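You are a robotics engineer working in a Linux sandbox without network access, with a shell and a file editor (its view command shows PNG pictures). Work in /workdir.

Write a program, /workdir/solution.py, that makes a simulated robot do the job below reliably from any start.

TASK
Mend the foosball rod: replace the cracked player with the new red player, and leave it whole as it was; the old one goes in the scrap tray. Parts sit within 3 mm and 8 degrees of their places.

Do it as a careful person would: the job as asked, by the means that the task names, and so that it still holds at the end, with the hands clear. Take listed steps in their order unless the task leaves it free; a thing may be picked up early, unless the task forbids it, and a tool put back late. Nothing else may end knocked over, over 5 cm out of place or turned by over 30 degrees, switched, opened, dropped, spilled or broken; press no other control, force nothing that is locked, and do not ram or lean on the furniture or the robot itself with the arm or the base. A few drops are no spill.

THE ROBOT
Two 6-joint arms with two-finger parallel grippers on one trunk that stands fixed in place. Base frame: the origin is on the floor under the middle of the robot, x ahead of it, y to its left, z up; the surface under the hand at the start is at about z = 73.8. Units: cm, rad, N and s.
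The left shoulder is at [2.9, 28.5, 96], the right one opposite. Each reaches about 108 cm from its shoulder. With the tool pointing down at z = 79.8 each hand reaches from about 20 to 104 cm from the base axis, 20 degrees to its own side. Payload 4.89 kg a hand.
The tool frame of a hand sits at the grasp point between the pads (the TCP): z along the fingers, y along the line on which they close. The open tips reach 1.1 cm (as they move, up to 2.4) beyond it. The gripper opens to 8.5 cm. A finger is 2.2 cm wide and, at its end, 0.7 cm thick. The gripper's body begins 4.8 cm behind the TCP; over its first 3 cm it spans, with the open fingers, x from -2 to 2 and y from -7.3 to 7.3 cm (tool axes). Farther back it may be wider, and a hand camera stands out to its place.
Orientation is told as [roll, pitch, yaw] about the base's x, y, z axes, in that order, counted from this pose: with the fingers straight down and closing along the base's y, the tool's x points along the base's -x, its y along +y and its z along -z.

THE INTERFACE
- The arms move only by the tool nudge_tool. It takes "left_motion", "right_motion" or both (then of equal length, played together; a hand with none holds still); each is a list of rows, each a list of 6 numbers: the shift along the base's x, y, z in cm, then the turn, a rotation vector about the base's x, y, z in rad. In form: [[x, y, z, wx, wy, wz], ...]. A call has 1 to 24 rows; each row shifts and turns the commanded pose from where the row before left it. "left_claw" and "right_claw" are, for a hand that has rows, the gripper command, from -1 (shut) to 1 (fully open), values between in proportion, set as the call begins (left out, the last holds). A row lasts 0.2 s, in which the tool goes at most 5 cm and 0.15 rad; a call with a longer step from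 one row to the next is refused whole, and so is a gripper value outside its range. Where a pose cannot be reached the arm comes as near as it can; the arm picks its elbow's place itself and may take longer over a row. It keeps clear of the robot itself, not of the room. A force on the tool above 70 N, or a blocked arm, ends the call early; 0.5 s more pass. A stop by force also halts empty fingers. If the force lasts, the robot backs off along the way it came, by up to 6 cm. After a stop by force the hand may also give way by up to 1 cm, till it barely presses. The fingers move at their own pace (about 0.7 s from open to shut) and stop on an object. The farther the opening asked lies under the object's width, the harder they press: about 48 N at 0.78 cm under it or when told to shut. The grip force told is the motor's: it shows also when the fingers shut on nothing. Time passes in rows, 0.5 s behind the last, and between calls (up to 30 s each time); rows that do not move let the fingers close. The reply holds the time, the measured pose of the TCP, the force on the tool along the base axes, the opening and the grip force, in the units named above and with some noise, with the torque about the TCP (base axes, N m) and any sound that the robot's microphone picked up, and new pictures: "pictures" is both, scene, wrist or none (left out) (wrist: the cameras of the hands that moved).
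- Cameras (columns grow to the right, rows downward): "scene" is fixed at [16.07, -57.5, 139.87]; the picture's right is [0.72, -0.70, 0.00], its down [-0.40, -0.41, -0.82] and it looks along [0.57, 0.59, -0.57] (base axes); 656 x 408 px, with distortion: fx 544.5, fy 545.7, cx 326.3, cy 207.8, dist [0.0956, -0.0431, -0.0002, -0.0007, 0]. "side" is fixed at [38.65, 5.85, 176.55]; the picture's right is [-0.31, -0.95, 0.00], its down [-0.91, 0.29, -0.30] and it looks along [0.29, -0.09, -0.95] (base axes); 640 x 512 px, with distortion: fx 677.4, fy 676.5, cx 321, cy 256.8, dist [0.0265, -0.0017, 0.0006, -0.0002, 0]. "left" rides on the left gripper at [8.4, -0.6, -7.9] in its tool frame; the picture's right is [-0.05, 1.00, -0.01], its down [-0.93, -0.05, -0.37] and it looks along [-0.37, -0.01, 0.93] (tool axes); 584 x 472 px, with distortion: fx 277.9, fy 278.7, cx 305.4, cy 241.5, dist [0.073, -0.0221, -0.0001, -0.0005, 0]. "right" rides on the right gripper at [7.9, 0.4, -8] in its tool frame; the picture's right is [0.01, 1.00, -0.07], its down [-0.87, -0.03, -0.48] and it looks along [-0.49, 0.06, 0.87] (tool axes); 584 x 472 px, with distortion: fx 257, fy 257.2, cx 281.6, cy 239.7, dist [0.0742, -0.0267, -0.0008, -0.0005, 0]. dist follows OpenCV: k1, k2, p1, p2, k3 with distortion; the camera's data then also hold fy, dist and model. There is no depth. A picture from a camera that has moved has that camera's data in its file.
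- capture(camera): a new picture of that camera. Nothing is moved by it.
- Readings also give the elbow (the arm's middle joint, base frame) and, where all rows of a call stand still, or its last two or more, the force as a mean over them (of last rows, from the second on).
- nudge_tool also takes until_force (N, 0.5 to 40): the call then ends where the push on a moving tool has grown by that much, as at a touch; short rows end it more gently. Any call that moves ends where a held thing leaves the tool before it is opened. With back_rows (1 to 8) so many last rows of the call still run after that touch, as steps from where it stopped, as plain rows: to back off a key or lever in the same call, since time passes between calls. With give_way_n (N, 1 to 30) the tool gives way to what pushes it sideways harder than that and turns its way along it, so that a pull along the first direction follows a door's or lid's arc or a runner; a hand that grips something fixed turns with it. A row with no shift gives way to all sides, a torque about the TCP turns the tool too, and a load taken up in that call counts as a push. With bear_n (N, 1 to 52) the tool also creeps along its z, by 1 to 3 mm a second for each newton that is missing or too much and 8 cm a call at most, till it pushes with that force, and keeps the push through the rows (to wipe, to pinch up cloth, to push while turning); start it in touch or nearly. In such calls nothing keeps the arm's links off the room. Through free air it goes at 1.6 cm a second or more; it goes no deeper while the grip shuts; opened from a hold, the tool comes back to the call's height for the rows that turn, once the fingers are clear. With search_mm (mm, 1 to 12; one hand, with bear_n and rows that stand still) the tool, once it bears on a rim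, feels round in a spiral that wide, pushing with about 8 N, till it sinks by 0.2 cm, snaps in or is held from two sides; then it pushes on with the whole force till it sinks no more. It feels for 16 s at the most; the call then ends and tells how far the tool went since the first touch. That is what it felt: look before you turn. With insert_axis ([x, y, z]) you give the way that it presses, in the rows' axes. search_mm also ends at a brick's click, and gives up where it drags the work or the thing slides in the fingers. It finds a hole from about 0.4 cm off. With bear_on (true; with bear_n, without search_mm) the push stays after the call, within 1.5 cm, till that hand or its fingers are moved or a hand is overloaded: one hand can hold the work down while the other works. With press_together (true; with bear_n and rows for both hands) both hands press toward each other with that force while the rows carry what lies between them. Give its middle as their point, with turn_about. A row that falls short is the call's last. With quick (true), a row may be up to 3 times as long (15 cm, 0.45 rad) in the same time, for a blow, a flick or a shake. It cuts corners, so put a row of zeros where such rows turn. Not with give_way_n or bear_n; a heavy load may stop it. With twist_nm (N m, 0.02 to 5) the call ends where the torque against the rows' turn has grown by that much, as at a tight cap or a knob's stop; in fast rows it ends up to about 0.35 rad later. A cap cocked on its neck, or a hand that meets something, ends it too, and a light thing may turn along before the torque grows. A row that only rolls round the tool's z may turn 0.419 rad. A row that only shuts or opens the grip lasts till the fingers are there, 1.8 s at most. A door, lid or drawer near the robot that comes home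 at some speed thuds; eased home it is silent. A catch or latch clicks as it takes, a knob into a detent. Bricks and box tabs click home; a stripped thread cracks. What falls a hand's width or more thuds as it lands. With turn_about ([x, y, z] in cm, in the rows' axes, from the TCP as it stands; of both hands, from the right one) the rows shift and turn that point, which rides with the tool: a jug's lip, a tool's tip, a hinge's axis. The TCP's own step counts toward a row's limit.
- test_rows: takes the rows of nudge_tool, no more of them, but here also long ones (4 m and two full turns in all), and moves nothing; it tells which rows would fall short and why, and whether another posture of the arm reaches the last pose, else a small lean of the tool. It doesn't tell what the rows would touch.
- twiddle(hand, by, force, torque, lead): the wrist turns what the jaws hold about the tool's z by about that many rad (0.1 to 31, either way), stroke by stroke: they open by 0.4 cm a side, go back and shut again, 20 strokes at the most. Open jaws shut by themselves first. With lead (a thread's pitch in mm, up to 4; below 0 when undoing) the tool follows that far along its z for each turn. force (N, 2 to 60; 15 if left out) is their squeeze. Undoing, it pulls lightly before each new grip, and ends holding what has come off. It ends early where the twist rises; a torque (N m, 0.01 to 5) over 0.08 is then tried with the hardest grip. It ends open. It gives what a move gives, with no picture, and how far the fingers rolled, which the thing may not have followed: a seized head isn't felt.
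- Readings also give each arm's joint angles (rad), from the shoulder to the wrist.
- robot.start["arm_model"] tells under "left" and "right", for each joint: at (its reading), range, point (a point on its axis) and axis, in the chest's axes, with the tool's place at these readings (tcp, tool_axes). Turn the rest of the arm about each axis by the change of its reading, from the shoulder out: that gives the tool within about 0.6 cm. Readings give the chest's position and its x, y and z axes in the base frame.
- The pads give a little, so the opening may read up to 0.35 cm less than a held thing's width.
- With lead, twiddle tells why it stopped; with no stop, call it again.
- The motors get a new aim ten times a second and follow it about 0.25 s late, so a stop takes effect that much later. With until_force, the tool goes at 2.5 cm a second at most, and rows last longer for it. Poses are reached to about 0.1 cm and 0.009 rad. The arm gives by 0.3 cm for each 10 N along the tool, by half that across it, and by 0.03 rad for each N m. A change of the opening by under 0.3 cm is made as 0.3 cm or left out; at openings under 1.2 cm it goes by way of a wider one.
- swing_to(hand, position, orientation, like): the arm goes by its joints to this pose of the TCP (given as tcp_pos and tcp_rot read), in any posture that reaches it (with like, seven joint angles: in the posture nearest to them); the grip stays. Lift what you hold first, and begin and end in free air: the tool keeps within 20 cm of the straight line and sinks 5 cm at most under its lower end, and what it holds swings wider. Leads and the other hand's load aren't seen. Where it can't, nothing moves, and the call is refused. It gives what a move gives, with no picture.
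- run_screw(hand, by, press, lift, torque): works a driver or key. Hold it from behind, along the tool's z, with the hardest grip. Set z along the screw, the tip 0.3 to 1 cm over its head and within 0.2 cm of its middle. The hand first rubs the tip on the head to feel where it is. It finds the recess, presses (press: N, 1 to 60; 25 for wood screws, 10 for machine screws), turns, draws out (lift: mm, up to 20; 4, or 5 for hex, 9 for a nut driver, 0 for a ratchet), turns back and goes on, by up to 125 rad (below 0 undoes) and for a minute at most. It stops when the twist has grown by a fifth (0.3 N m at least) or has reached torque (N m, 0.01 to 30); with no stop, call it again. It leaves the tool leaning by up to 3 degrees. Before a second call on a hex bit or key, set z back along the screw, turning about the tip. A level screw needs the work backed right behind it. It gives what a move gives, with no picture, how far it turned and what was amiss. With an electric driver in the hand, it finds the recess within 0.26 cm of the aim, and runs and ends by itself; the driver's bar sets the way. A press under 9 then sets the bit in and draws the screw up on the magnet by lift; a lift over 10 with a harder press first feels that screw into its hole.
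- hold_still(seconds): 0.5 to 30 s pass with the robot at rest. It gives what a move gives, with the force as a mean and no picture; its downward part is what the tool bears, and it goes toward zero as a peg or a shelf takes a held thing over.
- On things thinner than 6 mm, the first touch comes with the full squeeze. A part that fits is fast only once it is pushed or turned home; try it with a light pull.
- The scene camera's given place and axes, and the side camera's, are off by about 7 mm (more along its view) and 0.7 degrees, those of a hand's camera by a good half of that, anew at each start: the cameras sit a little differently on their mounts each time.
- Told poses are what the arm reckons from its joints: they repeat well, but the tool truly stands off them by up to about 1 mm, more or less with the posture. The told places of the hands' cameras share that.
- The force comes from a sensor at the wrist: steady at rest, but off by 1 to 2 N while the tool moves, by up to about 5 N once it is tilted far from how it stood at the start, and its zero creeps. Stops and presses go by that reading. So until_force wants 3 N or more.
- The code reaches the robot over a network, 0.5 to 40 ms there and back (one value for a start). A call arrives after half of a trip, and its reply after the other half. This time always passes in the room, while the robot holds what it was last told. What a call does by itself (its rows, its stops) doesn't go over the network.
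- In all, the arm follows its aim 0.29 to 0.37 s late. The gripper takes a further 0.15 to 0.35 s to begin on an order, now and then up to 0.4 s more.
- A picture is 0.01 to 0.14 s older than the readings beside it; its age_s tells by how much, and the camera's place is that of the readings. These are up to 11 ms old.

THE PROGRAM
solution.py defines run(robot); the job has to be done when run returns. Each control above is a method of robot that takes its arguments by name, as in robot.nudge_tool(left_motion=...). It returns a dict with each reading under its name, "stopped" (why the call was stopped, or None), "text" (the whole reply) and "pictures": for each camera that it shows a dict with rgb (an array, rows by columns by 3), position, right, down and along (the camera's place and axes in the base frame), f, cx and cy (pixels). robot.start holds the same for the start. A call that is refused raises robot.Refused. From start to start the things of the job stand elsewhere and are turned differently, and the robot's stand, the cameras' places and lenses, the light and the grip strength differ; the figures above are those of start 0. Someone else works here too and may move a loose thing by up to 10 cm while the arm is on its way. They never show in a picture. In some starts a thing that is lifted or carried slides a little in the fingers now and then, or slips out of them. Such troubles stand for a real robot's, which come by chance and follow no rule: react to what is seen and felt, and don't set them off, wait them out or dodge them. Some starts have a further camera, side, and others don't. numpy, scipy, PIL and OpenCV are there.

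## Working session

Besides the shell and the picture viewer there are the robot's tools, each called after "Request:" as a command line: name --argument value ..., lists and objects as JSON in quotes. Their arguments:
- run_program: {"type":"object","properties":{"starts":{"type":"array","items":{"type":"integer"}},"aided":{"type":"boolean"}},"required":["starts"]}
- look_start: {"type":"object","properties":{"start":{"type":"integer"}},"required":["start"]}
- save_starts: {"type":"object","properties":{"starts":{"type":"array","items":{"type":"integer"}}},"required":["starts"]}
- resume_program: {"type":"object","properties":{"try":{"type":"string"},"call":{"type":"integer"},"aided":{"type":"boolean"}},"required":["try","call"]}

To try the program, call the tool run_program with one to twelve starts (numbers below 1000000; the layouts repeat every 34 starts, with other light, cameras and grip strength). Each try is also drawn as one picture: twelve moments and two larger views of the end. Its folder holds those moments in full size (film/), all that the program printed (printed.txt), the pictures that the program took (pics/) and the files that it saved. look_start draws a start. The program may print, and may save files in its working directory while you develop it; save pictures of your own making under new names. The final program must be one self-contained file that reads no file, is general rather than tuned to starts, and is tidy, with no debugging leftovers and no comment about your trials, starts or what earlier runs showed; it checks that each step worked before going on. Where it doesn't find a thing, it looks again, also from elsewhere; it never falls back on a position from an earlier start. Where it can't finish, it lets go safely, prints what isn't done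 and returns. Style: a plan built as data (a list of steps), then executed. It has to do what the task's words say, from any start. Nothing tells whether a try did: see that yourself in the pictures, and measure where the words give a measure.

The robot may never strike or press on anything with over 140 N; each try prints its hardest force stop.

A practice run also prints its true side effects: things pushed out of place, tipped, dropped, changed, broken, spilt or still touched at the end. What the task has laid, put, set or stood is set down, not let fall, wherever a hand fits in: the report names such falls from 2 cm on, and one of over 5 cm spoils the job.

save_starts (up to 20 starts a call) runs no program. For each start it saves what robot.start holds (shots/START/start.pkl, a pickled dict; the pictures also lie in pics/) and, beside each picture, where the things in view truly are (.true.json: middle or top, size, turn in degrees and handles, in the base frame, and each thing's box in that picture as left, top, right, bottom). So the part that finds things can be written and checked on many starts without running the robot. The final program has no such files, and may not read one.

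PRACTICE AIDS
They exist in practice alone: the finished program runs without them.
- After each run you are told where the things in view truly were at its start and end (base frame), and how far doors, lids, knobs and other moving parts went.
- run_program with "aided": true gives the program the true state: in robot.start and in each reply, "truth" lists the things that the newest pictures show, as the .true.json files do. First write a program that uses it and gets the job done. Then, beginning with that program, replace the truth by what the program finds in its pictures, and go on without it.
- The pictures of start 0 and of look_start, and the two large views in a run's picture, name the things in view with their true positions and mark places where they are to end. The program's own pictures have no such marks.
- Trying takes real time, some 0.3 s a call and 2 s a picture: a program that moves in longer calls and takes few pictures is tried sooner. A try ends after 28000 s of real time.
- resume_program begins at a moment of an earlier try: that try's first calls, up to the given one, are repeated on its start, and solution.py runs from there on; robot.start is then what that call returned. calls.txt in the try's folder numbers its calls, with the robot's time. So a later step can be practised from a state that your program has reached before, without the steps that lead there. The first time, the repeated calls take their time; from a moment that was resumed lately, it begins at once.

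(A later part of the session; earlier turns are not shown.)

```bash
cd /workdir && cat src/p3_vision.py
```

```text
# -------------------------------------------------------------------------------------- vision

# Brightness, red against green, and green against blue, from the logarithms of R, G and B.
OPPONENTS = np.array([[0.33, 0.45, 0.22], [1, -1, 0], [0, 1, -1]], np.float32)
EDGE_WEIGHTS = np.array([1.0, 1.6, 0.9], np.float32)
COLOURS = ("red", "green", "black", "white", "grey", "dark")


def sample(image, pixels):
    """The image's values at fractional pixels, given as an array of shape (n, m, 2)."""
    return cv2.remap(image, np.clip(pixels, -9, 9999).astype(np.float32), None, cv2.INTER_LINEAR,
                     borderMode=cv2.BORDER_REPLICATE)


class View:
    """A picture with its camera's geometry.

    `mount` is the correction to the camera's told pose, shared by all pictures of that camera.
    `hand` holds the spheres (x, y, z, radius) of the gripper that carries it.
    """

    def __init__(self, picture, mount=None, hand=()):
        self.picture = picture
        self.mount = np.eye(4) if mount is None else mount
        self.hand = hand
        axes = np.column_stack([picture[name] for name in ("right", "down", "along")])
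        self.told = frame(picture["position"], Rotation.from_matrix(axes).as_rotvec())
        self.size = picture["rgb"].shape[:2]
        self.tones = np.log(picture["rgb"].astype(np.float32) + 16) @ OPPONENTS.T
        self.colours = self._colours()
        self._slopes = {}

    @property
    def pose(self):
        return self.told @ self.mount

    def _colours(self):
        """How far each pixel stands out from its surroundings in each of COLOURS, -1 to 1."""
        coarse = cv2.resize(self.picture["rgb"], None, fx=0.25, fy=0.25,
                            interpolation=cv2.INTER_AREA)
        ground = cv2.resize(cv2.medianBlur(coarse, 35), self.size[::-1])
        ground = np.log(ground.astype(np.float32) + 16) @ OPPONENTS.T
        light, red, yellow = np.moveaxis(cv2.GaussianBlur(self.tones, (0, 0), 0.8) - ground, -1, 0)
        grey = -(red + yellow) / 0.25
        maps = (red / 0.3, -red / 0.3, np.minimum(-light / 0.45, 1.5 * grey),
                np.minimum(grey + np.maximum(light, 0) / 0.4, (light + 0.75) / 0.3),
                grey, -light / 0.45)
        return np.tanh(1.3 * np.stack(maps, -1))

    def slopes(self, blur):
        """The products xx, xy and yy of the picture's gradients at about this blur."""
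        blur = 0.8 * 2.0 ** np.clip(np.round(np.log2(blur / 0.8)), 0, 3)
        if blur not in self._slopes:
            soft = cv2.GaussianBlur(self.tones * EDGE_WEIGHTS, (0, 0), blur) * np.hypot(blur, 0.9)
            dy, dx = np.gradient(soft, axis=(0, 1))
            self._slopes[blur] = np.stack([dx * dx, dx * dy, dy * dy], -1).sum(2).astype("f")
        return self._slopes[blur]

    def contrast(self, pixels, normals, blur=0.8):
        """How strong an edge crosses these normals at these pixels; a clear one has 1 or more."""
        xx, xy, yy = np.moveaxis(sample(self.slopes(blur), pixels), -1, 0)
        nx, ny = normals[..., 0], normals[..., 1]
        across = xx * nx * nx + 2 * xy * nx * ny + yy * ny * ny
        return np.sqrt(np.maximum(across - 1.5 * (xx + yy - across), 0)) / 0.1

    def project(self, points):
        return self.pixels(carry(np.linalg.inv(self.pose), points))

    def pixels(self, local):
        """Pixels of points that are given in the camera's axes."""
        data = self.picture
        k1, k2, p1, p2, k3 = data.get("dist", np.zeros(5))
        depth = np.maximum(local[..., 2], 0.3)
        x, y = local[..., 0] / depth, local[..., 1] / depth
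        r2 = np.minimum(x * x + y * y, 3.0)
        gain = 1 + r2 * (k1 + r2 * (k2 + r2 * k3)) + 2 * (p1 * y + p2 * x)
        return np.stack([data["f"] * (x * gain + p2 * r2) + data["cx"],
                         data.get("fy", data["f"]) * (y * gain + p1 * r2) + data["cy"]], -1)

    def distance(self, points):
        return length(points - self.pose[:3, 3])

    def scale(self, point):
        """Pixels to a centimetre at this point."""
        return self.picture["f"] / self.distance(point)

    def index(self, pixels):
        """Row and column of the nearest pixel in the picture."""
        return (np.clip(pixels[..., 1] + 0.5, 0, self.size[0] - 1).astype(int),
                np.clip(pixels[..., 0] + 0.5, 0, self.size[1] - 1).astype(int))

    def paint(self, solids):
        """Which solid shows at each pixel (-1: none), and the corners round each one's outline."""
        labels = np.full(self.size, -1, np.int16)
        rims = {}
        for i in np.argsort([0 if solid.printed else -self.distance(solid.corners.mean(0))
                             for solid in solids]):
            pixels = np.clip(self.project(solids[i].corners), -3000, 3000).astype(np.float32)
            hull = cv2.convexHull(pixels, returnPoints=False)[:, 0]
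            cv2.fillConvexPoly(labels, np.round(pixels[hull] * 8).astype(np.int32), int(i), shift=3)
            rims[i] = solids[i].corners[hull]
        return labels, rims

    def sight(self, screens=()):
        """How far the camera sees at each pixel, past its own hand and these solids."""
        depths = [self.distance(solid.corners.mean(0)) for solid in screens] + [1e4]
        depth = np.array(depths, np.float32)[self.paint(screens)[0]]
        shell = unit(grid(*[(-1, -0.4, 0.4, 1)] * 3))
        for sphere in self.hand:
            pixels = np.clip(self.project(sphere[:3] + sphere[3] * shell), -3000, 3000)
            cv2.fillConvexPoly(depth, cv2.convexHull(pixels.astype(np.int32)), 0)
        depth[[0, -1]] = depth[:, [0, -1]] = 0
        return cv2.erode(depth, np.ones((3, 3), np.uint8))


class Sketch:
    """What a view should show of some solids: points on their outlines and inside them."""

    def __init__(self, view, solids, sight):
        self.view = view
        labels, rims = view.paint(solids)
        points, ahead, owners = [], [], []
        self.patches = {}
        for i, rim in rims.items():
            loop = np.vstack([rim, rim[:1]])
            way = np.r_[0, np.cumsum(length(np.diff(view.project(loop), axis=0)))]
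            stops = np.linspace(0, way[-1], int(np.clip(way[-1] / 4, 12, 90)), endpoint=False)
            for found, offset in ((points, 0.2), (ahead, 0.4)):
                found.append(np.column_stack([np.interp(stops + offset, way, c) for c in loop.T]))
            owners += [i] * len(stops)
            if solids[i].colour:
                middle, spokes = points[-1].mean(0), points[-1][::len(stops) // 10]
                inner = np.vstack([middle + share * (spokes - middle) for share in (0.35, 0.7)])
                at = view.index(view.project(inner))
                shown = (labels[at] == i) & (sight[at] > view.distance(inner))
                self.patches.setdefault(solids[i].colour, []).extend(inner[shown])
        points, owners = np.vstack(points), np.array(owners)
        pixels = view.project(points)
        normals = unit(view.project(np.vstack(ahead)) - pixels)[:, ::-1] * (1, -1)
        front = labels[view.index(pixels - 1.3 * normals)] == owners
        shown = front & (sight[view.index(pixels)] > view.distance(points))
        self.share = shown.sum() / max(front.sum(), 1) if shown.sum() > 5 else 0.0
        self.points, self.normals, self.owners = points[shown], normals[shown], owners[shown]

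    def profiles(self, offsets, shift=(0, 0)):
        """The contrast found at these distances out from each outline point."""
        normals = self.normals[:, None]
        pixels = self.view.project(self.points)[:, None] + shift + normals * offsets[:, None]
        return self.view.contrast(pixels, normals)

    def best_shift(self, reach):
        """The shift in the picture, of so many pixels at most, that lays the outline on edges."""
        shifts = grid(*[np.arange(-reach, reach + 1)] * 2)
        pixels = self.view.project(self.points) + shifts[:, None]
        return shifts[np.tanh(self.view.contrast(pixels, self.normals)).sum(1).argmax()]

    def edges(self, reach, shift=(0, 0)):
        """For each outline point the pixel of the nearest good edge, and how sure that is."""
        offsets = np.arange(-reach, reach + 0.01, 0.25)
        strength = cv2.GaussianBlur(self.profiles(offsets, shift), (9, 1), 2)
        inner = strength[:, 1:-1]
        peaks = np.where((inner >= strength[:, :-2]) & (inner > strength[:, 2:]), inner, 0)
        best = (np.tanh(peaks) * np.exp(-(offsets[1:-1] / reach) ** 2)).argmax(1)
        pixels = self.view.project(self.points) + shift + self.normals * offsets[best + 1, None]
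        return pixels, np.tanh(peaks[np.arange(len(best)), best]) ** 2


def solve(misfit, guess, spread, sureness, tolerance):
    """Robust least squares: the values, within about `spread` of zero, with the least misfit."""
    values = np.array(guess, float)
    for _ in range(4):
        errors = misfit(values)
        slopes = np.column_stack([(misfit(values + step) - errors) / 1e-4
                                  for step in 1e-4 * np.eye(len(values))])
        weighted = slopes.T * sureness / (1 + (errors / tolerance) ** 2)
        values -= np.linalg.solve(weighted @ slopes + np.diag(spread ** -2.0),
                                  weighted @ errors + values / spread ** 2)
    return values


def fit(solids, pose_of, spread, views, screens=(), mount_of=None, jump=0.0):
    """Draw the solids' outlines onto the edges in the views; return the values that do so.

    `pose_of(values)` places the solids; `mount_of(values)`, if given, moves the camera on its
    mount. The first guess, all zeros, may be off by `jump` cm in any picture.
    """
    spread = np.array(spread, float)
    values = np.zeros(len(spread))
    sights = [view.sight(screens) for view in views]
    for turn, reach in enumerate((3.0, 3.0, 2.5, 2.0, 2.0)):
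        pose, matches, sureness = pose_of(values), [], []
        for view, sight in zip(views, sights):
            sketch = Sketch(view, placed(solids, pose), sight)
            if sketch.share:
                leap = min(int(jump * view.scale(sketch.points.mean(0))), 25) if turn == 0 else 0
                pixels, sure = sketch.edges(reach, sketch.best_shift(leap))
                own = carry(np.linalg.inv(pose), sketch.points)
                matches.append((view, own, sketch.normals, pixels))
                sureness.append(sure)
        if not matches:
            break

        def misfit(trial, matches=matches):
            errors = []
            for view, own, normals, pixels in matches:
                camera = view.told @ mount_of(trial) if mount_of else view.pose
                drawn = view.pixels(carry(np.linalg.inv(camera) @ pose_of(trial), own))
                errors.append(((drawn - pixels) * normals).sum(1))
            return np.concatenate(errors)

        values = solve(misfit, values, spread, np.concatenate(sureness), 0.7 if turn else 3.0)
        if mount_of:
            views[0].mount[:] = mount_of(values)
    return values


def slide_points(points, pose, slides):
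    """Where points of a thing at this pose come to by each slide (x, y, yaw)."""
    x, y, z = (np.asarray(points) - pose[:3, 3]).T
    dx, dy, yaw = slides.T[..., None]
    cos, sin = np.cos(yaw), np.sin(yaw)
    return np.stack([cos * x - sin * y + dx, sin * x + cos * y + dy, z + 0 * yaw], -1) + pose[:3, 3]


def rate_colours(solids, pose, slides, views, sights):
    """A quick rating of each slide of a thing, by its colours alone."""
    patches = {}
    for solid in placed(solids, pose):
        if solid.colour:
            middle, reach = solid.corners.mean(0), np.ptp(solid.corners, axis=0)
            spokes = solid.corners[::len(solid.corners) // 8 + 1] - middle
            patches.setdefault(solid.colour, []).extend(
                middle + 0.6 * spokes if reach.max() > 3 else [middle])
    ratings = []
    for colour, points in patches.items():
        points, total, weight = slide_points(points, pose, slides), 0.0, 0.0
        for view, sight in zip(views, sights):
            at = view.index(view.project(points))
            shown = sight[at] > view.distance(points)
            total += (view.colours[(*at, COLOURS.index(colour))] * shown).mean(1)
            weight += shown.mean(1)
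        ratings.append(total / np.maximum(weight, 0.75))
    return (np.mean(ratings, 0) + np.min(ratings, 0)) / 2


def rate(solids, pose, slides, views, sights, blur=0.0):
    """How well each slide of a thing matches the views' edges and colours, at best 1."""
    total, weight = np.zeros(len(slides)), 0.0
    for view, sight in zip(views, sights):
        sketch = Sketch(view, placed(solids, pose), sight)
        if sketch.share:
            pixels = view.project(slide_points(sketch.points, pose, slides))
            softness = max(blur * view.scale(pose[:3, 3]), 0.8)
            edges = np.tanh(view.contrast(pixels, sketch.normals, softness)).mean(1)
            colours = [view.colours[(*view.index(view.project(slide_points(points, pose, slides))),
                                     COLOURS.index(colour))].mean(1)
                       for colour, points in sketch.patches.items() if points]
            total += sketch.share * (edges + sum(colours) / max(len(colours), 1)) / 2
            weight += sketch.share
    return total / max(weight, 0.75)


def locate(solids, poses, slides, views, screens=(), step=0.6, tries=12):
    """Find a thing among the given slides of the given poses, which lie `step` cm apart.

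    Returns the best pose and its rating.
    """
    sights = [view.sight(screens) for view in views]
    yaws = np.unique(slides[:, 2])
    guesses = []
    for start in poses:
        rough = rate_colours(solids, start, slides, views, sights)
        for _ in range(tries):
            near = length(slides[:, :2] - slides[rough.argmax(), :2]) < 3.5 * step
            order = np.flatnonzero(near)[np.argsort(-rough[near])]
            best_of_yaw = np.sort(np.unique(slides[order, 2], return_index=True)[1])
            guesses += [slid(start, slides[i]) for i in order[best_of_yaw[:6]]]
            rough[near] -= 2
    for pitch, twist, keep in ((1, 8, 6), (0.6, 5, 3), (0.3, 2.5, 2), (0.12, 1, 1)):
        around = grid(*[np.arange(-3, 4) * pitch * step] * 2,
                      np.arange(-1, 2) * twist * DEG if len(yaws) > 1 else [0])
        ratings = [rate(solids, guess, around, views, sights, 0.6 * pitch * step)
                   for guess in guesses]
        best = np.argsort([-rating.max() for rating in ratings])[:keep]
        guesses = [slid(guesses[i], around[ratings[i].argmax()]) for i in best]
    return guesses[0], ratings[best[0]].max()


def rating_at(solids, pose, views, screens=()):
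    return rate(solids, pose, np.zeros((1, 3)), views, [view.sight(screens) for view in views])[0]


def settle(solids, pose, views, screens, turns=True):
    """Refine the pose of a thing that rests on the bench. Returns it with its rating."""
    spread = (0.3, 0.3, 0.1 if turns else 1e-4)
    pose = slid(pose, fit(solids, lambda by: slid(pose, by), spread, views, screens))
    return pose, rating_at(solids, pose, views, screens)


def follow_up(solids, pose, views, screens, turns=True):
    """Find a thing again within a centimetre or two of its last pose."""
    near = grid([0], [0], np.array([0, -12, 12] if turns else [0]) * DEG)
    return settle(solids, locate(solids, [pose], near, views, screens, 0.4, 1)[0], views, screens, turns)
```

```bash
cd /workdir && cat src/p4_motion.py src/p5_bench.py
```

```text
# -------------------------------------------------------------------------------------- motion

UPPER_ARM, FOREARM, WRIST_OFFSET, WRIST_LINK, WRIST_TO_TCP = 42.5, 39.2, 13.4, 10.0, 24.2
LONGEST_STRETCH = 80.7
WIDE_OPEN = 8.5
PAD_HALF = 1.1


class Setback(Exception):
    """A step went wrong in a way that another look and another try may mend."""


class Slipped(Setback):
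    """The held part left the fingers."""


class GiveUp(Exception):
    """The job can't be finished."""


def tool_pose(stances):
    """The tool's pose in a stance: its fingers lean from straight down toward the heading."""
    stances = np.asarray(stances, float)
    heading, tilt = stances[..., 3], stances[..., 4, None]
    ahead = np.stack([np.cos(heading), np.sin(heading), 0 * heading], -1)
    pose = np.tile(np.eye(4), stances.shape[:-1] + (1, 1))
    pose[..., :3, :] = np.stack([-ahead * np.cos(tilt) - UP * np.sin(tilt), np.cross(UP, ahead),
                                 ahead * np.sin(tilt) - UP * np.cos(tilt), stances[..., :3]], -1)
    return pose


def stance_of(poses):
    heading = np.arctan2(-poses[..., 0, 1], poses[..., 1, 1])
    tilt = np.arctan2(-poses[..., 2, 0], -poses[..., 2, 2])
    return np.concatenate([poses[..., :3, 3], heading[..., None], tilt[..., None]], -1)


def raised(stances, height):
    return stances + np.multiply.outer(height, [0, 0, 1, 0, 0])


def backed(stances, distance):
    """Stances drawn back along the fingers."""
    stances = np.array(stances, float)
    stances[..., :3] -= distance * tool_pose(stances)[..., :3, 2]
    return stances


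def tip_reach(gap):
    """How far the finger tips reach past the TCP; they swing back as they open."""
    return np.sqrt(5.7 ** 2 - (gap / 2 - 0.55) ** 2) - 3.28


def finger_spheres(gap):
    """Spheres (x, y, z, radius), in the tool's axes, that fill the fingers at this opening."""
    y, tip = gap / 2, tip_reach(gap)
    finger = [(x, y + 0.38, tip - 0.4, 0.42) for x in (-0.7, 0, 0.7)]
    finger += [(x, y + 0.55, tip - back, 0.62) for x in (-0.55, 0.55) for back in (1.2, 2.1)]
    finger += [(0, y + 1.0, tip - 3.3, 1.3), (0, y + 1.9, tip - 4.9, 1.9),
               (0, 0.6 * y + 3.3, -4.5, 1.9), (0, 0.22 * y + 4.6, -6.5, 2.0), (0, 1.6, -6.6, 2.4)]
    return np.vstack([finger, np.array(finger) * (1, -1, 1, 1)])


def spheres_at(poses, spheres):
    centres = spheres[:, :3] @ np.swapaxes(poses[..., :3, :3], -1, -2) + poses[..., None, :3, 3]
    return np.concatenate([centres, np.broadcast_to(spheres[:, 3:], centres.shape[:-1] + (1,))], -1)


def part_spheres(kind, pose):
    """A row of spheres that covers a part at this pose."""
    half = (kind.high - kind.low) / 2
    radius = np.sort(half)[1]
    end = np.eye(3)[half.argmax()] * (half.max() - 0.8 * radius)
    centres = carry(pose, kind.middle + np.linspace(-1, 1, 5)[:, None] * end)
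    return np.c_[centres, np.full(5, 1.1 * radius)]


class Boxes:
    """Things to keep clear of, as upright or leaning boxes: (pose, low corner, high corner)."""

    def __init__(self, boxes):
        self.boxes = [(np.linalg.inv(pose @ frame(np.add(low, high) / 2)), np.subtract(high, low) / 2)
                      for pose, low, high in boxes]

    def distance(self, points):
        flat = np.reshape(points, (-1, 3))
        nearest = np.full(len(flat), 1e4)
        for inverse, half in self.boxes:
            outside = np.maximum(np.abs(carry(inverse, flat)) - half, 0)
            nearest = np.minimum(nearest, np.einsum("ij,ij->i", outside, outside))
        return np.sqrt(nearest).reshape(np.shape(points)[:-1])


class Arm:
    """One arm with its gripper and its camera."""

    def __init__(self, robot, side):
        self.robot, self.side = robot, side
        self.reply = robot.start
        self.mirror = 1 if side == "right" else -1
        self.base = np.add(robot.start["chest position"], robot.start["arm_model"][side]["point"][0])
        self.mount = np.eye(4)
        self.calibrated = False
        self.load = None         # the part in the fingers
        self.hold = None         # its pose in the tool's axes
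        camera = robot.start["pictures"].get(side) or robot.capture(camera=side)["pictures"][side]
        lens = np.array(camera["position"])
        self.lens, housing = carry(np.linalg.inv(self.tool), [lens, lens - 1.4 * camera["along"]])
        self.body = np.array([(*housing, 2.9), (5.0, 0, -11.5, 2.2), (0, 0, -11.5, 4.3),
                              (0, 0, -15.5, 4.8), (0, 0, -20, 5.3), (0, 0, -25, 6.5)])

    def reading(self, name):
        return np.array(self.reply[f"{self.side}_{name}"])

    @property
    def tool(self):
        turn = Rotation.from_euler("xyz", self.reading("tcp_rot")).as_rotvec()
        return frame(self.reading("tcp_pos"), turn) @ np.diag([-1.0, 1, -1, 1])

    @property
    def stance(self):
        return self.unwound(stance_of(self.tool))

    @property
    def gap(self):
        return float(self.reading("finger_gap"))

    def swing(self, stances):
        """How far the heading is turned from the plane in which the arm bends."""
        wrist = backed(stances, WRIST_TO_TCP)[..., :2] - self.base[:2]
        aside = np.arcsin(np.minimum(WRIST_OFFSET / length(wrist), 1))
        return wrap(stances[..., 3] - np.arctan2(wrist[..., 1], wrist[..., 0]) + self.mirror * aside)

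    def unwound(self, stances):
        """The stances with headings counted the way round that the wrist can turn."""
        stances = np.array(stances, float)
        swing = self.swing(stances)
        stances[..., 3] = wrap(stances[..., 3] - swing) + swing
        return stances

    def posture(self, stances):
        """The shoulder's distance to the wrist (inf past a joint's range), and spheres round it."""
        poses, wrist = tool_pose(stances), backed(stances, WRIST_TO_TCP)[:, :3]
        plane = stances[:, 3] - self.swing(stances)
        inward = self.mirror * np.c_[-np.sin(plane), np.cos(plane), 0 * plane]
        link = self.mirror * np.cross(poses[:, :3, 2], inward)
        sound = (length(link) > 0.35) & ((unit(link) * poses[:, :3, 0]).sum(1) < np.cos(0.25))
        knuckle = wrist - WRIST_LINK * unit(link)
        root = knuckle - WRIST_OFFSET * inward
        stretch = length(root - self.base)
        joints = np.stack([knuckle, (knuckle + root) / 2, root], 1)
        return (np.where(sound & (stretch > 25), stretch, np.inf),
                np.concatenate([joints, np.full((len(stances), 3, 1), 7.0)], -1))

    def room(self, stances, gap, boxes, level, extra=()):
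        """Each stance's clearance from the boxes, or -1 where it is out of reach or too low."""
        stretch, joints = self.posture(stances)
        hand = np.vstack([finger_spheres(gap), self.body, *extra])
        spheres = np.concatenate([spheres_at(tool_pose(stances), hand), joints], 1)
        height = (spheres[..., 2] - spheres[..., 3]).min(1) - level
        possible = (stretch < LONGEST_STRETCH) & (height > 0.05)
        room = np.full(len(stances), -1.0)
        spheres = spheres[possible]
        room[possible] = (boxes.distance(spheres[..., :3]) - spheres[..., 3]).min(1)
        return room

    def look(self, at_load=False):
        """A new picture from this hand's camera."""
        picture = self.robot.capture(camera=self.side)["pictures"][self.side]
        return self.view(picture, at_load)

    def view(self, picture, at_load=False):
        hand = [finger_spheres(self.gap)] + ([] if at_load else self.load_spheres())
        return View(picture, self.mount, spheres_at(self.tool, np.vstack(hand)))

    def load_spheres(self):
        return [part_spheres(self.load.kind, self.hold)] if self.load else []

    def nudge(self, rows, gap=None, **options):
        """Play rows of motion. Returns why they were stopped, if they were."""
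        if gap is not None:
            options[f"{self.side}_claw"] = float(np.clip(2 * gap / WIDE_OPEN - 1, -1, 1))
        width = self.gap
        for batch in np.array_split(np.array(rows, float), -(-len(rows) // 24)):
            self.reply = self.robot.nudge_tool(**{f"{self.side}_motion": batch.tolist()}, **options)
            stopped = self.reply["stopped"]
            if self.load and ("left the tool" in (stopped or "") or self.gap < 0.45 * width):
                raise Slipped(f"the {self.load.name} slipped out of the fingers")
            if stopped:
                return stopped
        return None

    def stay(self, rows=2, **options):
        return self.nudge(np.zeros((rows, 6)), **options)

    def shift(self, by, pace, **options):
        """Go straight, `pace` cm to a row, without turning."""
        count = max(int(np.ceil(length(by) / pace)), 1)
        return self.nudge([np.r_[by, 0, 0, 0] / count] * count, **options)

    def follow(self, stances, **options):
        poses = np.concatenate([[self.tool], tool_pose(stances)])
        turns = Rotation.from_matrix(poses[1:, :3, :3] @ np.swapaxes(poses[:-1, :3, :3], 1, 2))
        return self.nudge(np.c_[np.diff(poses[:, :3, 3], axis=0), turns.as_rotvec()], **options)

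    def trim(self, stance):
        """Come exactly to a stance that is near and in free air."""
        stance = self.unwound(stance)
        for _ in range(3):
            error = stance - self.stance
            if length(error[:2]) < 0.06 and np.abs(error[2:] * (1, 10, 10)).max() < 0.12:
                break
            self.follow(leg(self.stance, stance))


def leg(start, end):
    """The stances, one to a row, of a straight move that begins and ends gently."""
    way = end - start
    rows = max(length(way[:3]) / 4.0, length(way[3:]) / 0.135)
    ramp = [0.3, 0.7] if rows > 1 else [0.3]
    steps = np.r_[ramp, np.ones(max(int(np.ceil(rows - 2)), 0)), ramp[::-1]]
    return start + way * (np.cumsum(steps) / steps.sum())[:, None]


def route(arm, goal, room):
    """A short way to a stance that keeps clear, as `room(stances)` tells, or None."""
    start, goal = arm.stance, arm.unwound(goal)
    ends = np.maximum(room(np.array([start, goal])), -0.5)

    def clear(a, b):
        count = int(max(length(b[:3] - a[:3]) / 1.2, length(b[3:] - a[3:]) / 0.08)) + 2
        stances = np.linspace(a, b, count)[1:]
        gone = [length((stances - end) * (1, 1, 1, 5, 5)) for end in (start, goal)]
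        wanted = np.minimum(*[0.7 * min(end, 2) - 0.3 + 0.1 * far for end, far in zip(ends, gone)])
        return (room(stances) > np.minimum(wanted, 2.2)).all()

    def exits(end):
        inward = np.r_[unit((arm.base - end[:3]) * (1, 1, 0)), 0, 0]
        rearward = np.r_[-toward(end[3]), 0, 0]
        ways = [raised(end, up) + aside for up in (0, 6, 13, 21, 30)
                for aside in (0, 7 * rearward, 8 * inward, 18 * inward)]
        return [way for way in ways if np.allclose(way, end) or clear(end, way)]

    if clear(start, goal):
        return leg(start, goal)
    plans = []
    for out, back in product(exits(start), exits(goal)):
        stops = (start, out, back, goal)
        legs = [leg(a, b) for a, b in zip(stops, stops[1:]) if not np.allclose(a, b)]
        plans.append((np.vstack(legs), out, back))
    plans.sort(key=lambda plan: len(plan[0]))
    return next((rows for rows, out, back in plans if clear(out, back)), None)


# ----------------------------------------------------------------------------------- the bench

BENCH_LEVEL = 74.0                                  # roughly; it is measured at the stand
WORK_AREA = np.array([(-40.0, -24.0), (37.0, 30.0)])  # round the stand, in its axes


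@dataclass(eq=False)
class Part:
    name: str
    kind: Kind
    seat: float                     # height of its middle when it is on the rod
    on_rod: bool = True
    pose: np.ndarray | None = None  # where it lies when it is off the rod, if that is known


class Bench:
    """What is known of the things on the bench."""

    def __init__(self):
        self.stand = self.leaflet = self.tray = None
        self.bare_spots = np.zeros((0, 3))
        self.parts = {name: Part(name, kind, seat) for name, (kind, seat) in STACK.items()}
        self.parts["new player"] = Part("new player", PLAYER, STACK["cracked player"][1], False)

    @property
    def level(self):
        return BENCH_LEVEL if self.stand is None else self.stand[2, 3]

    def seat(self, part):
        return self.stand @ frame(UP * part.seat)

    def pose(self, part):
        return self.seat(part) if part.on_rod else part.pose

    def others(self, but):
        """The parts whose poses are known, with these poses."""
        known = [(part, self.pose(part)) for part in self.parts.values() if part is not but]
        return [(part, pose) for part, pose in known if pose is not None]

    def in_tray(self, points, margin=0.0):
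        return (np.abs(carry(np.linalg.inv(self.tray), points)[..., :2]) < TRAY_HALF - margin).all(-1)

    def boxes(self, but=None):
        """Everything to keep clear of, with margins, except the bench's top and one part."""
        if self.stand is None:
            return Boxes([(frame(), (45, -150, 0), (150, 150, BENCH_LEVEL + 30.5))])
        (left, _), (right, _) = WORK_AREA
        boxes = [(self.stand, low, high) for low, high in (
            ((-5.6, -3.6, 0), (5.6, 3.6, 0.8)), ((-3.5, -1.7, 0), (2.1, 1.7, 3.4)),
            ((-0.45, -0.45, 0), (0.45, 0.45, ROD_TOP)),
            # Other people's work lies to both sides, and a wall is at the back.
            ((-120, -30, 0), (left - 2, 50, 6)), ((right, -30, 0), (120, 50, 6)),
            ((-120, 10, 0), (left - 4, 50, 28)), ((right + 10, 10, 0), (120, 50, 28)),
            ((-120, 42, 0), (120, 80, 40)))]
        if self.leaflet is None:
            boxes.append((self.stand, (-20, 10, 0), (50, 50, 27)))
        else:
            boxes.append((self.leaflet @ LEAFLET_LEAN, (-22, -1, -8), (22, 30.5, 1)))
            boxes.append((self.leaflet, (-22, 0, 0), (22, 20, 1)))
        if self.tray is not None and but != "tray":
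            outer, inner = TRAY_HALF + 0.3, TRAY_HALF - 0.6
            for turn, corner in product((0, np.pi), ((inner[0], -outer[1]), (-outer[0], inner[1]))):
                boxes.append((self.tray @ frame(turn=UP * turn), (*corner, 0), (*outer, TRAY_RIM + 0.2)))
        boxes += [(pose, part.kind.low - 0.15, part.kind.high + 0.15) for part, pose in self.others(but)]
        return Boxes(boxes)

    def screens(self, but=None):
        """The solids that may hide one part, or the tray."""
        solids = placed(STAND[:2], self.stand)
        for part, pose in self.others(but):
            solids += placed(part.kind.solids, pose)
        return solids + ([] if self.leaflet is None else placed(LEAFLET_STRIPS, self.leaflet))

    def search_slides(self, step, yaws, but):
        """Slides from the stand to every free place of the work area."""
        spots = carry(self.stand, grid(*[np.arange(a, b, step) for a, b in WORK_AREA.T], [1.0]))
        spots = spots[self.boxes(but).distance(spots) > 0.15] - self.stand[:3, 3]
        return np.c_[np.repeat(spots[:, :2], len(yaws), 0), np.tile(yaws, len(spots))]

    def note_bare_spots(self, views):
        """Keep the spots near the stand round which the pictures show nothing but bench."""
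        spots = carry(self.stand, grid(np.arange(-27, 28, 3), np.arange(-15, 10, 3), [0]))
        disc = grid(*[np.arange(-4, 5)] * 2, [0])
        points = spots[:, None] + disc[length(disc) < 4.5]
        wood = np.zeros(points.shape[:2], bool)
        for view in views:
            pixels = view.project(points)
            shown = view.sight(self.screens())[view.index(pixels)] > view.distance(points)
            if shown.any():
                tones = sample(cv2.GaussianBlur(view.tones, (0, 0), 1.5), pixels)
                light, red, yellow = np.moveaxis(tones - np.median(tones[shown], 0), -1, 0)
                wood |= shown & (light > -0.7) & (np.abs(red) < 0.16) & (np.abs(red + yellow) < 0.4)
        self.bare_spots = spots[wood.mean(1) > 0.93]

    def parking(self, part, attitude):
        """Poses, with their costs, in which a part may be set aside on the face of `attitude`."""
        local = carry(np.linalg.inv(self.stand), self.bare_spots)
        room = self.boxes(part).distance(self.bare_spots + 0.5 * UP)
        costs = (0.35 * np.maximum(9 - room, 0) + 0.03 * length(local)
                 + 0.15 * np.maximum(-9 - local[:, 1], 0))
        for other, pose in self.others(part):
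            if not other.on_rod:
                costs += 0.08 * np.maximum(16 - length(self.bare_spots - pose[:3, 3]), 0)
        fits = np.flatnonzero(room > (part.kind.high - part.kind.low).max() / 2 + 0.8)
        return [(self.lay(part, attitude, self.bare_spots[i], yaw), costs[i])
                for i in fits[np.argsort(costs[fits])[:40]] for yaw in np.arange(0, 360, 30) * DEG]

    def scrapping(self, part, attitude):
        """Poses, with their costs, in which a part lies well inside the tray."""
        goals = []
        for x, y, yaw in grid((-2, -1, 0, 1, 2), (-1.5, 0, 1.5), np.arange(0, 360, 15) * DEG):
            pose = self.lay(part, attitude, carry(self.tray, (x, y, TRAY_FLOOR)), yaw)
            corners = carry(np.linalg.inv(self.tray) @ pose, part.kind.corners)
            margin = (TRAY_HALF - np.abs(corners[:, :2])).min()
            if margin > 1.1:
                goals.append((pose, 2.7 - margin))
        return goals

    def seating(self, part, _attitude):
        """Poses, with their costs, of a part on the rod. A round one is best turned as it was."""
        yaws = np.arange(0, 360, 30) if part.kind.round else [0]
        return [(slid(self.seat(part), (0, 0, yaw * DEG)), 2.0 * (yaw != 0)) for yaw in yaws]

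    @staticmethod
    def lay(part, attitude, spot, yaw):
        """The pose of a part that is turned by `yaw` and rests with its middle over a spot."""
        pose = moved(attitude, turn=UP * yaw)
        return part.kind.resting(moved(pose, spot - carry(pose, part.kind.middle)), spot[2])


# ---------------------------------------------------------------------------- choosing a grasp

STAND_OFF = 5.0                                     # from here the hand looks, then closes in
ROD_TILTS = np.array([27, 34, 41]) * DEG            # these keep the gripper's body off the rod
BENCH_TILTS = np.array([10, 27, 38, -10, -30, -52]) * DEG


@dataclass
class Transfer:
    """One pick and one put."""
    cost: float
    arm: Arm
    hold: np.ndarray       # the part's pose in the tool's axes
    width: float           # of the part between the jaws
    opening: float         # of the jaws as they come and go
    start: np.ndarray      # the part's pose before
    goal: np.ndarray       # and after

    def stance(self, pose):
        return stance_of(pose @ np.linalg.inv(self.hold))


def upright(pose):
    return abs(pose[2, 2]) > 0.7


def grasps(kind, pose, tilts):
    """The ways to take a part: (stance, width between the jaws, extra cost)."""
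    point = carry(pose, UP * kind.hold_at)
    if not kind.round:
        along = bearing(pose[:3, 0])
        ways = [(along + turn, point, kind.width if upright(pose) else 2.0, 0) for turn in (0, np.pi)]
        ways += [(along + turn, carry(pose, kind.middle), 7.45, 4) for turn in (-QUARTER, QUARTER)]
    elif upright(pose):
        ways = [(bearing(pose[:3, 0]) + turn * DEG, point, kind.width, 0) for turn in range(0, 360, 30)]
    else:
        ways = [(bearing(pose[:3, 2]) + turn, point, kind.width, 0) for turn in (0, np.pi)]
    floor = carry(pose, kind.corners)[:, 2].min()
    for (heading, middle, width, cost), tilt in product(ways, tilts):
        tip = backed(np.r_[middle, heading, tilt], -kind.bite)
        tip[2] = max(tip[2], floor + 0.2 + PAD_HALF * abs(np.sin(tilt)))
        yield backed(tip, tip_reach(width)), width, cost


def strain(arm, stances, opening, boxes, level, lift):
    """The cost of coming to each stance with open jaws and of lifting from it; inf if barred."""
    checks = [stances, backed(stances, STAND_OFF / 2), backed(stances, STAND_OFF),
              raised(stances, lift / 2), raised(stances, lift)]
    room, stretch = np.full(len(stances), 9.0), np.zeros(len(stances))
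    for check in checks:
        alive = room > 0.15
        room[alive] = np.minimum(room[alive], arm.room(check[alive], opening, boxes, level))
        stretch = np.maximum(stretch, arm.posture(check)[0])
    costs = (np.maximum(2.5 - room, 0) + 0.3 * np.maximum(stretch - 75, 0)
             + 0.12 * arm.swing(stances) ** 2)
    return np.where(room > 0.15, costs, np.inf)


def transfers(bench, arm, part, pose, goals):
    """The ways, cheapest first, in which one arm can bring a part to one of the goals."""
    if not goals:
        return []
    kind, boxes = part.kind, bench.boxes(part)
    targets, target_costs = (np.array(column) for column in zip(*goals))
    from_rod, to_rod = (length(end[:3, 3] - bench.seat(part)[:3, 3]) < 0.5 for end in (pose, targets[0]))
    at_rod = from_rod or to_rod
    off_rod = ROD_TOP + 1.5 - part.seat - kind.low[2]
    starts = [pose]
    if not upright(pose) and not kind.press_fit:
        starts.append(pose @ frame(turn=(np.pi, 0, 0)))
    picks = []
    for start in starts:
        for stance, width, cost in grasps(kind, start, ROD_TILTS if at_rod else BENCH_TILTS):
            cost += 2.0 * abs(stance[4] - (ROD_TILTS if at_rod else BENCH_TILTS)[0])
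            for spare, penalty in () if at_rod and width > kind.width else ((2.2, 0), (0.9, 1.5)):
                opening = min(width + spare, WIDE_OPEN)
                effort = strain(arm, stance[None], opening, boxes, bench.level,
                                off_rod if from_rod else 4.0)[0]
                if np.isfinite(effort):
                    picks.append((cost + penalty + effort, stance, width, opening, start))
                    break
    found, useful = [], 0
    for cost, stance, width, opening, start in sorted(picks, key=lambda pick: pick[0]):
        hold = np.linalg.inv(tool_pose(stance)) @ start
        tools = targets @ np.linalg.inv(hold)
        puts = stance_of(tools)
        sound = (np.abs(tools[:, 2, 1]) < 0.05) & (np.abs(puts[:, 4]) < 66 * DEG)
        sound = np.flatnonzero(sound & (not to_rod or upright(start)))
        costs = cost + target_costs[sound] + strain(arm, puts[sound], opening, boxes, bench.level,
                                                    off_rod if to_rod else 4.0)
        costs += 0.15 * np.abs(arm.unwound(puts[sound])[:, 3] - arm.unwound(stance)[3])
        found += [Transfer(total, arm, hold, width, opening, start, targets[i])
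                  for i, total in zip(sound, costs) if np.isfinite(total)]
        useful += np.isfinite(costs).any()
        if useful == 6:
            break
    return sorted(found, key=lambda transfer: transfer.cost)


def next_transfer(bench, arms, part, pose, goals_for, regrasps):
    """The first transfer on a way to the goals with so many stops on the bench, or None."""
    if not regrasps:
        goals = goals_for(part, pose)
        return next((way for arm in arms for way in transfers(bench, arm, part, pose, goals)), None)
    for arm, attitude in product(arms, [bench.stand] if upright(pose) else [bench.stand, pose]):
        tried = []
        for way in transfers(bench, arm, part, pose, bench.parking(part, attitude)):
            alike = any(np.allclose(way.goal[:3, :3], other[:3, :3], atol=0.1)
                        and length(way.goal[:3, 3] - other[:3, 3]) < 15 for other in tried)
            if not alike and len(tried) < 16:
                tried.append(way.goal)
                if next_transfer(bench, arms, part, way.goal, goals_for, regrasps - 1):
                    return way
    return None
```

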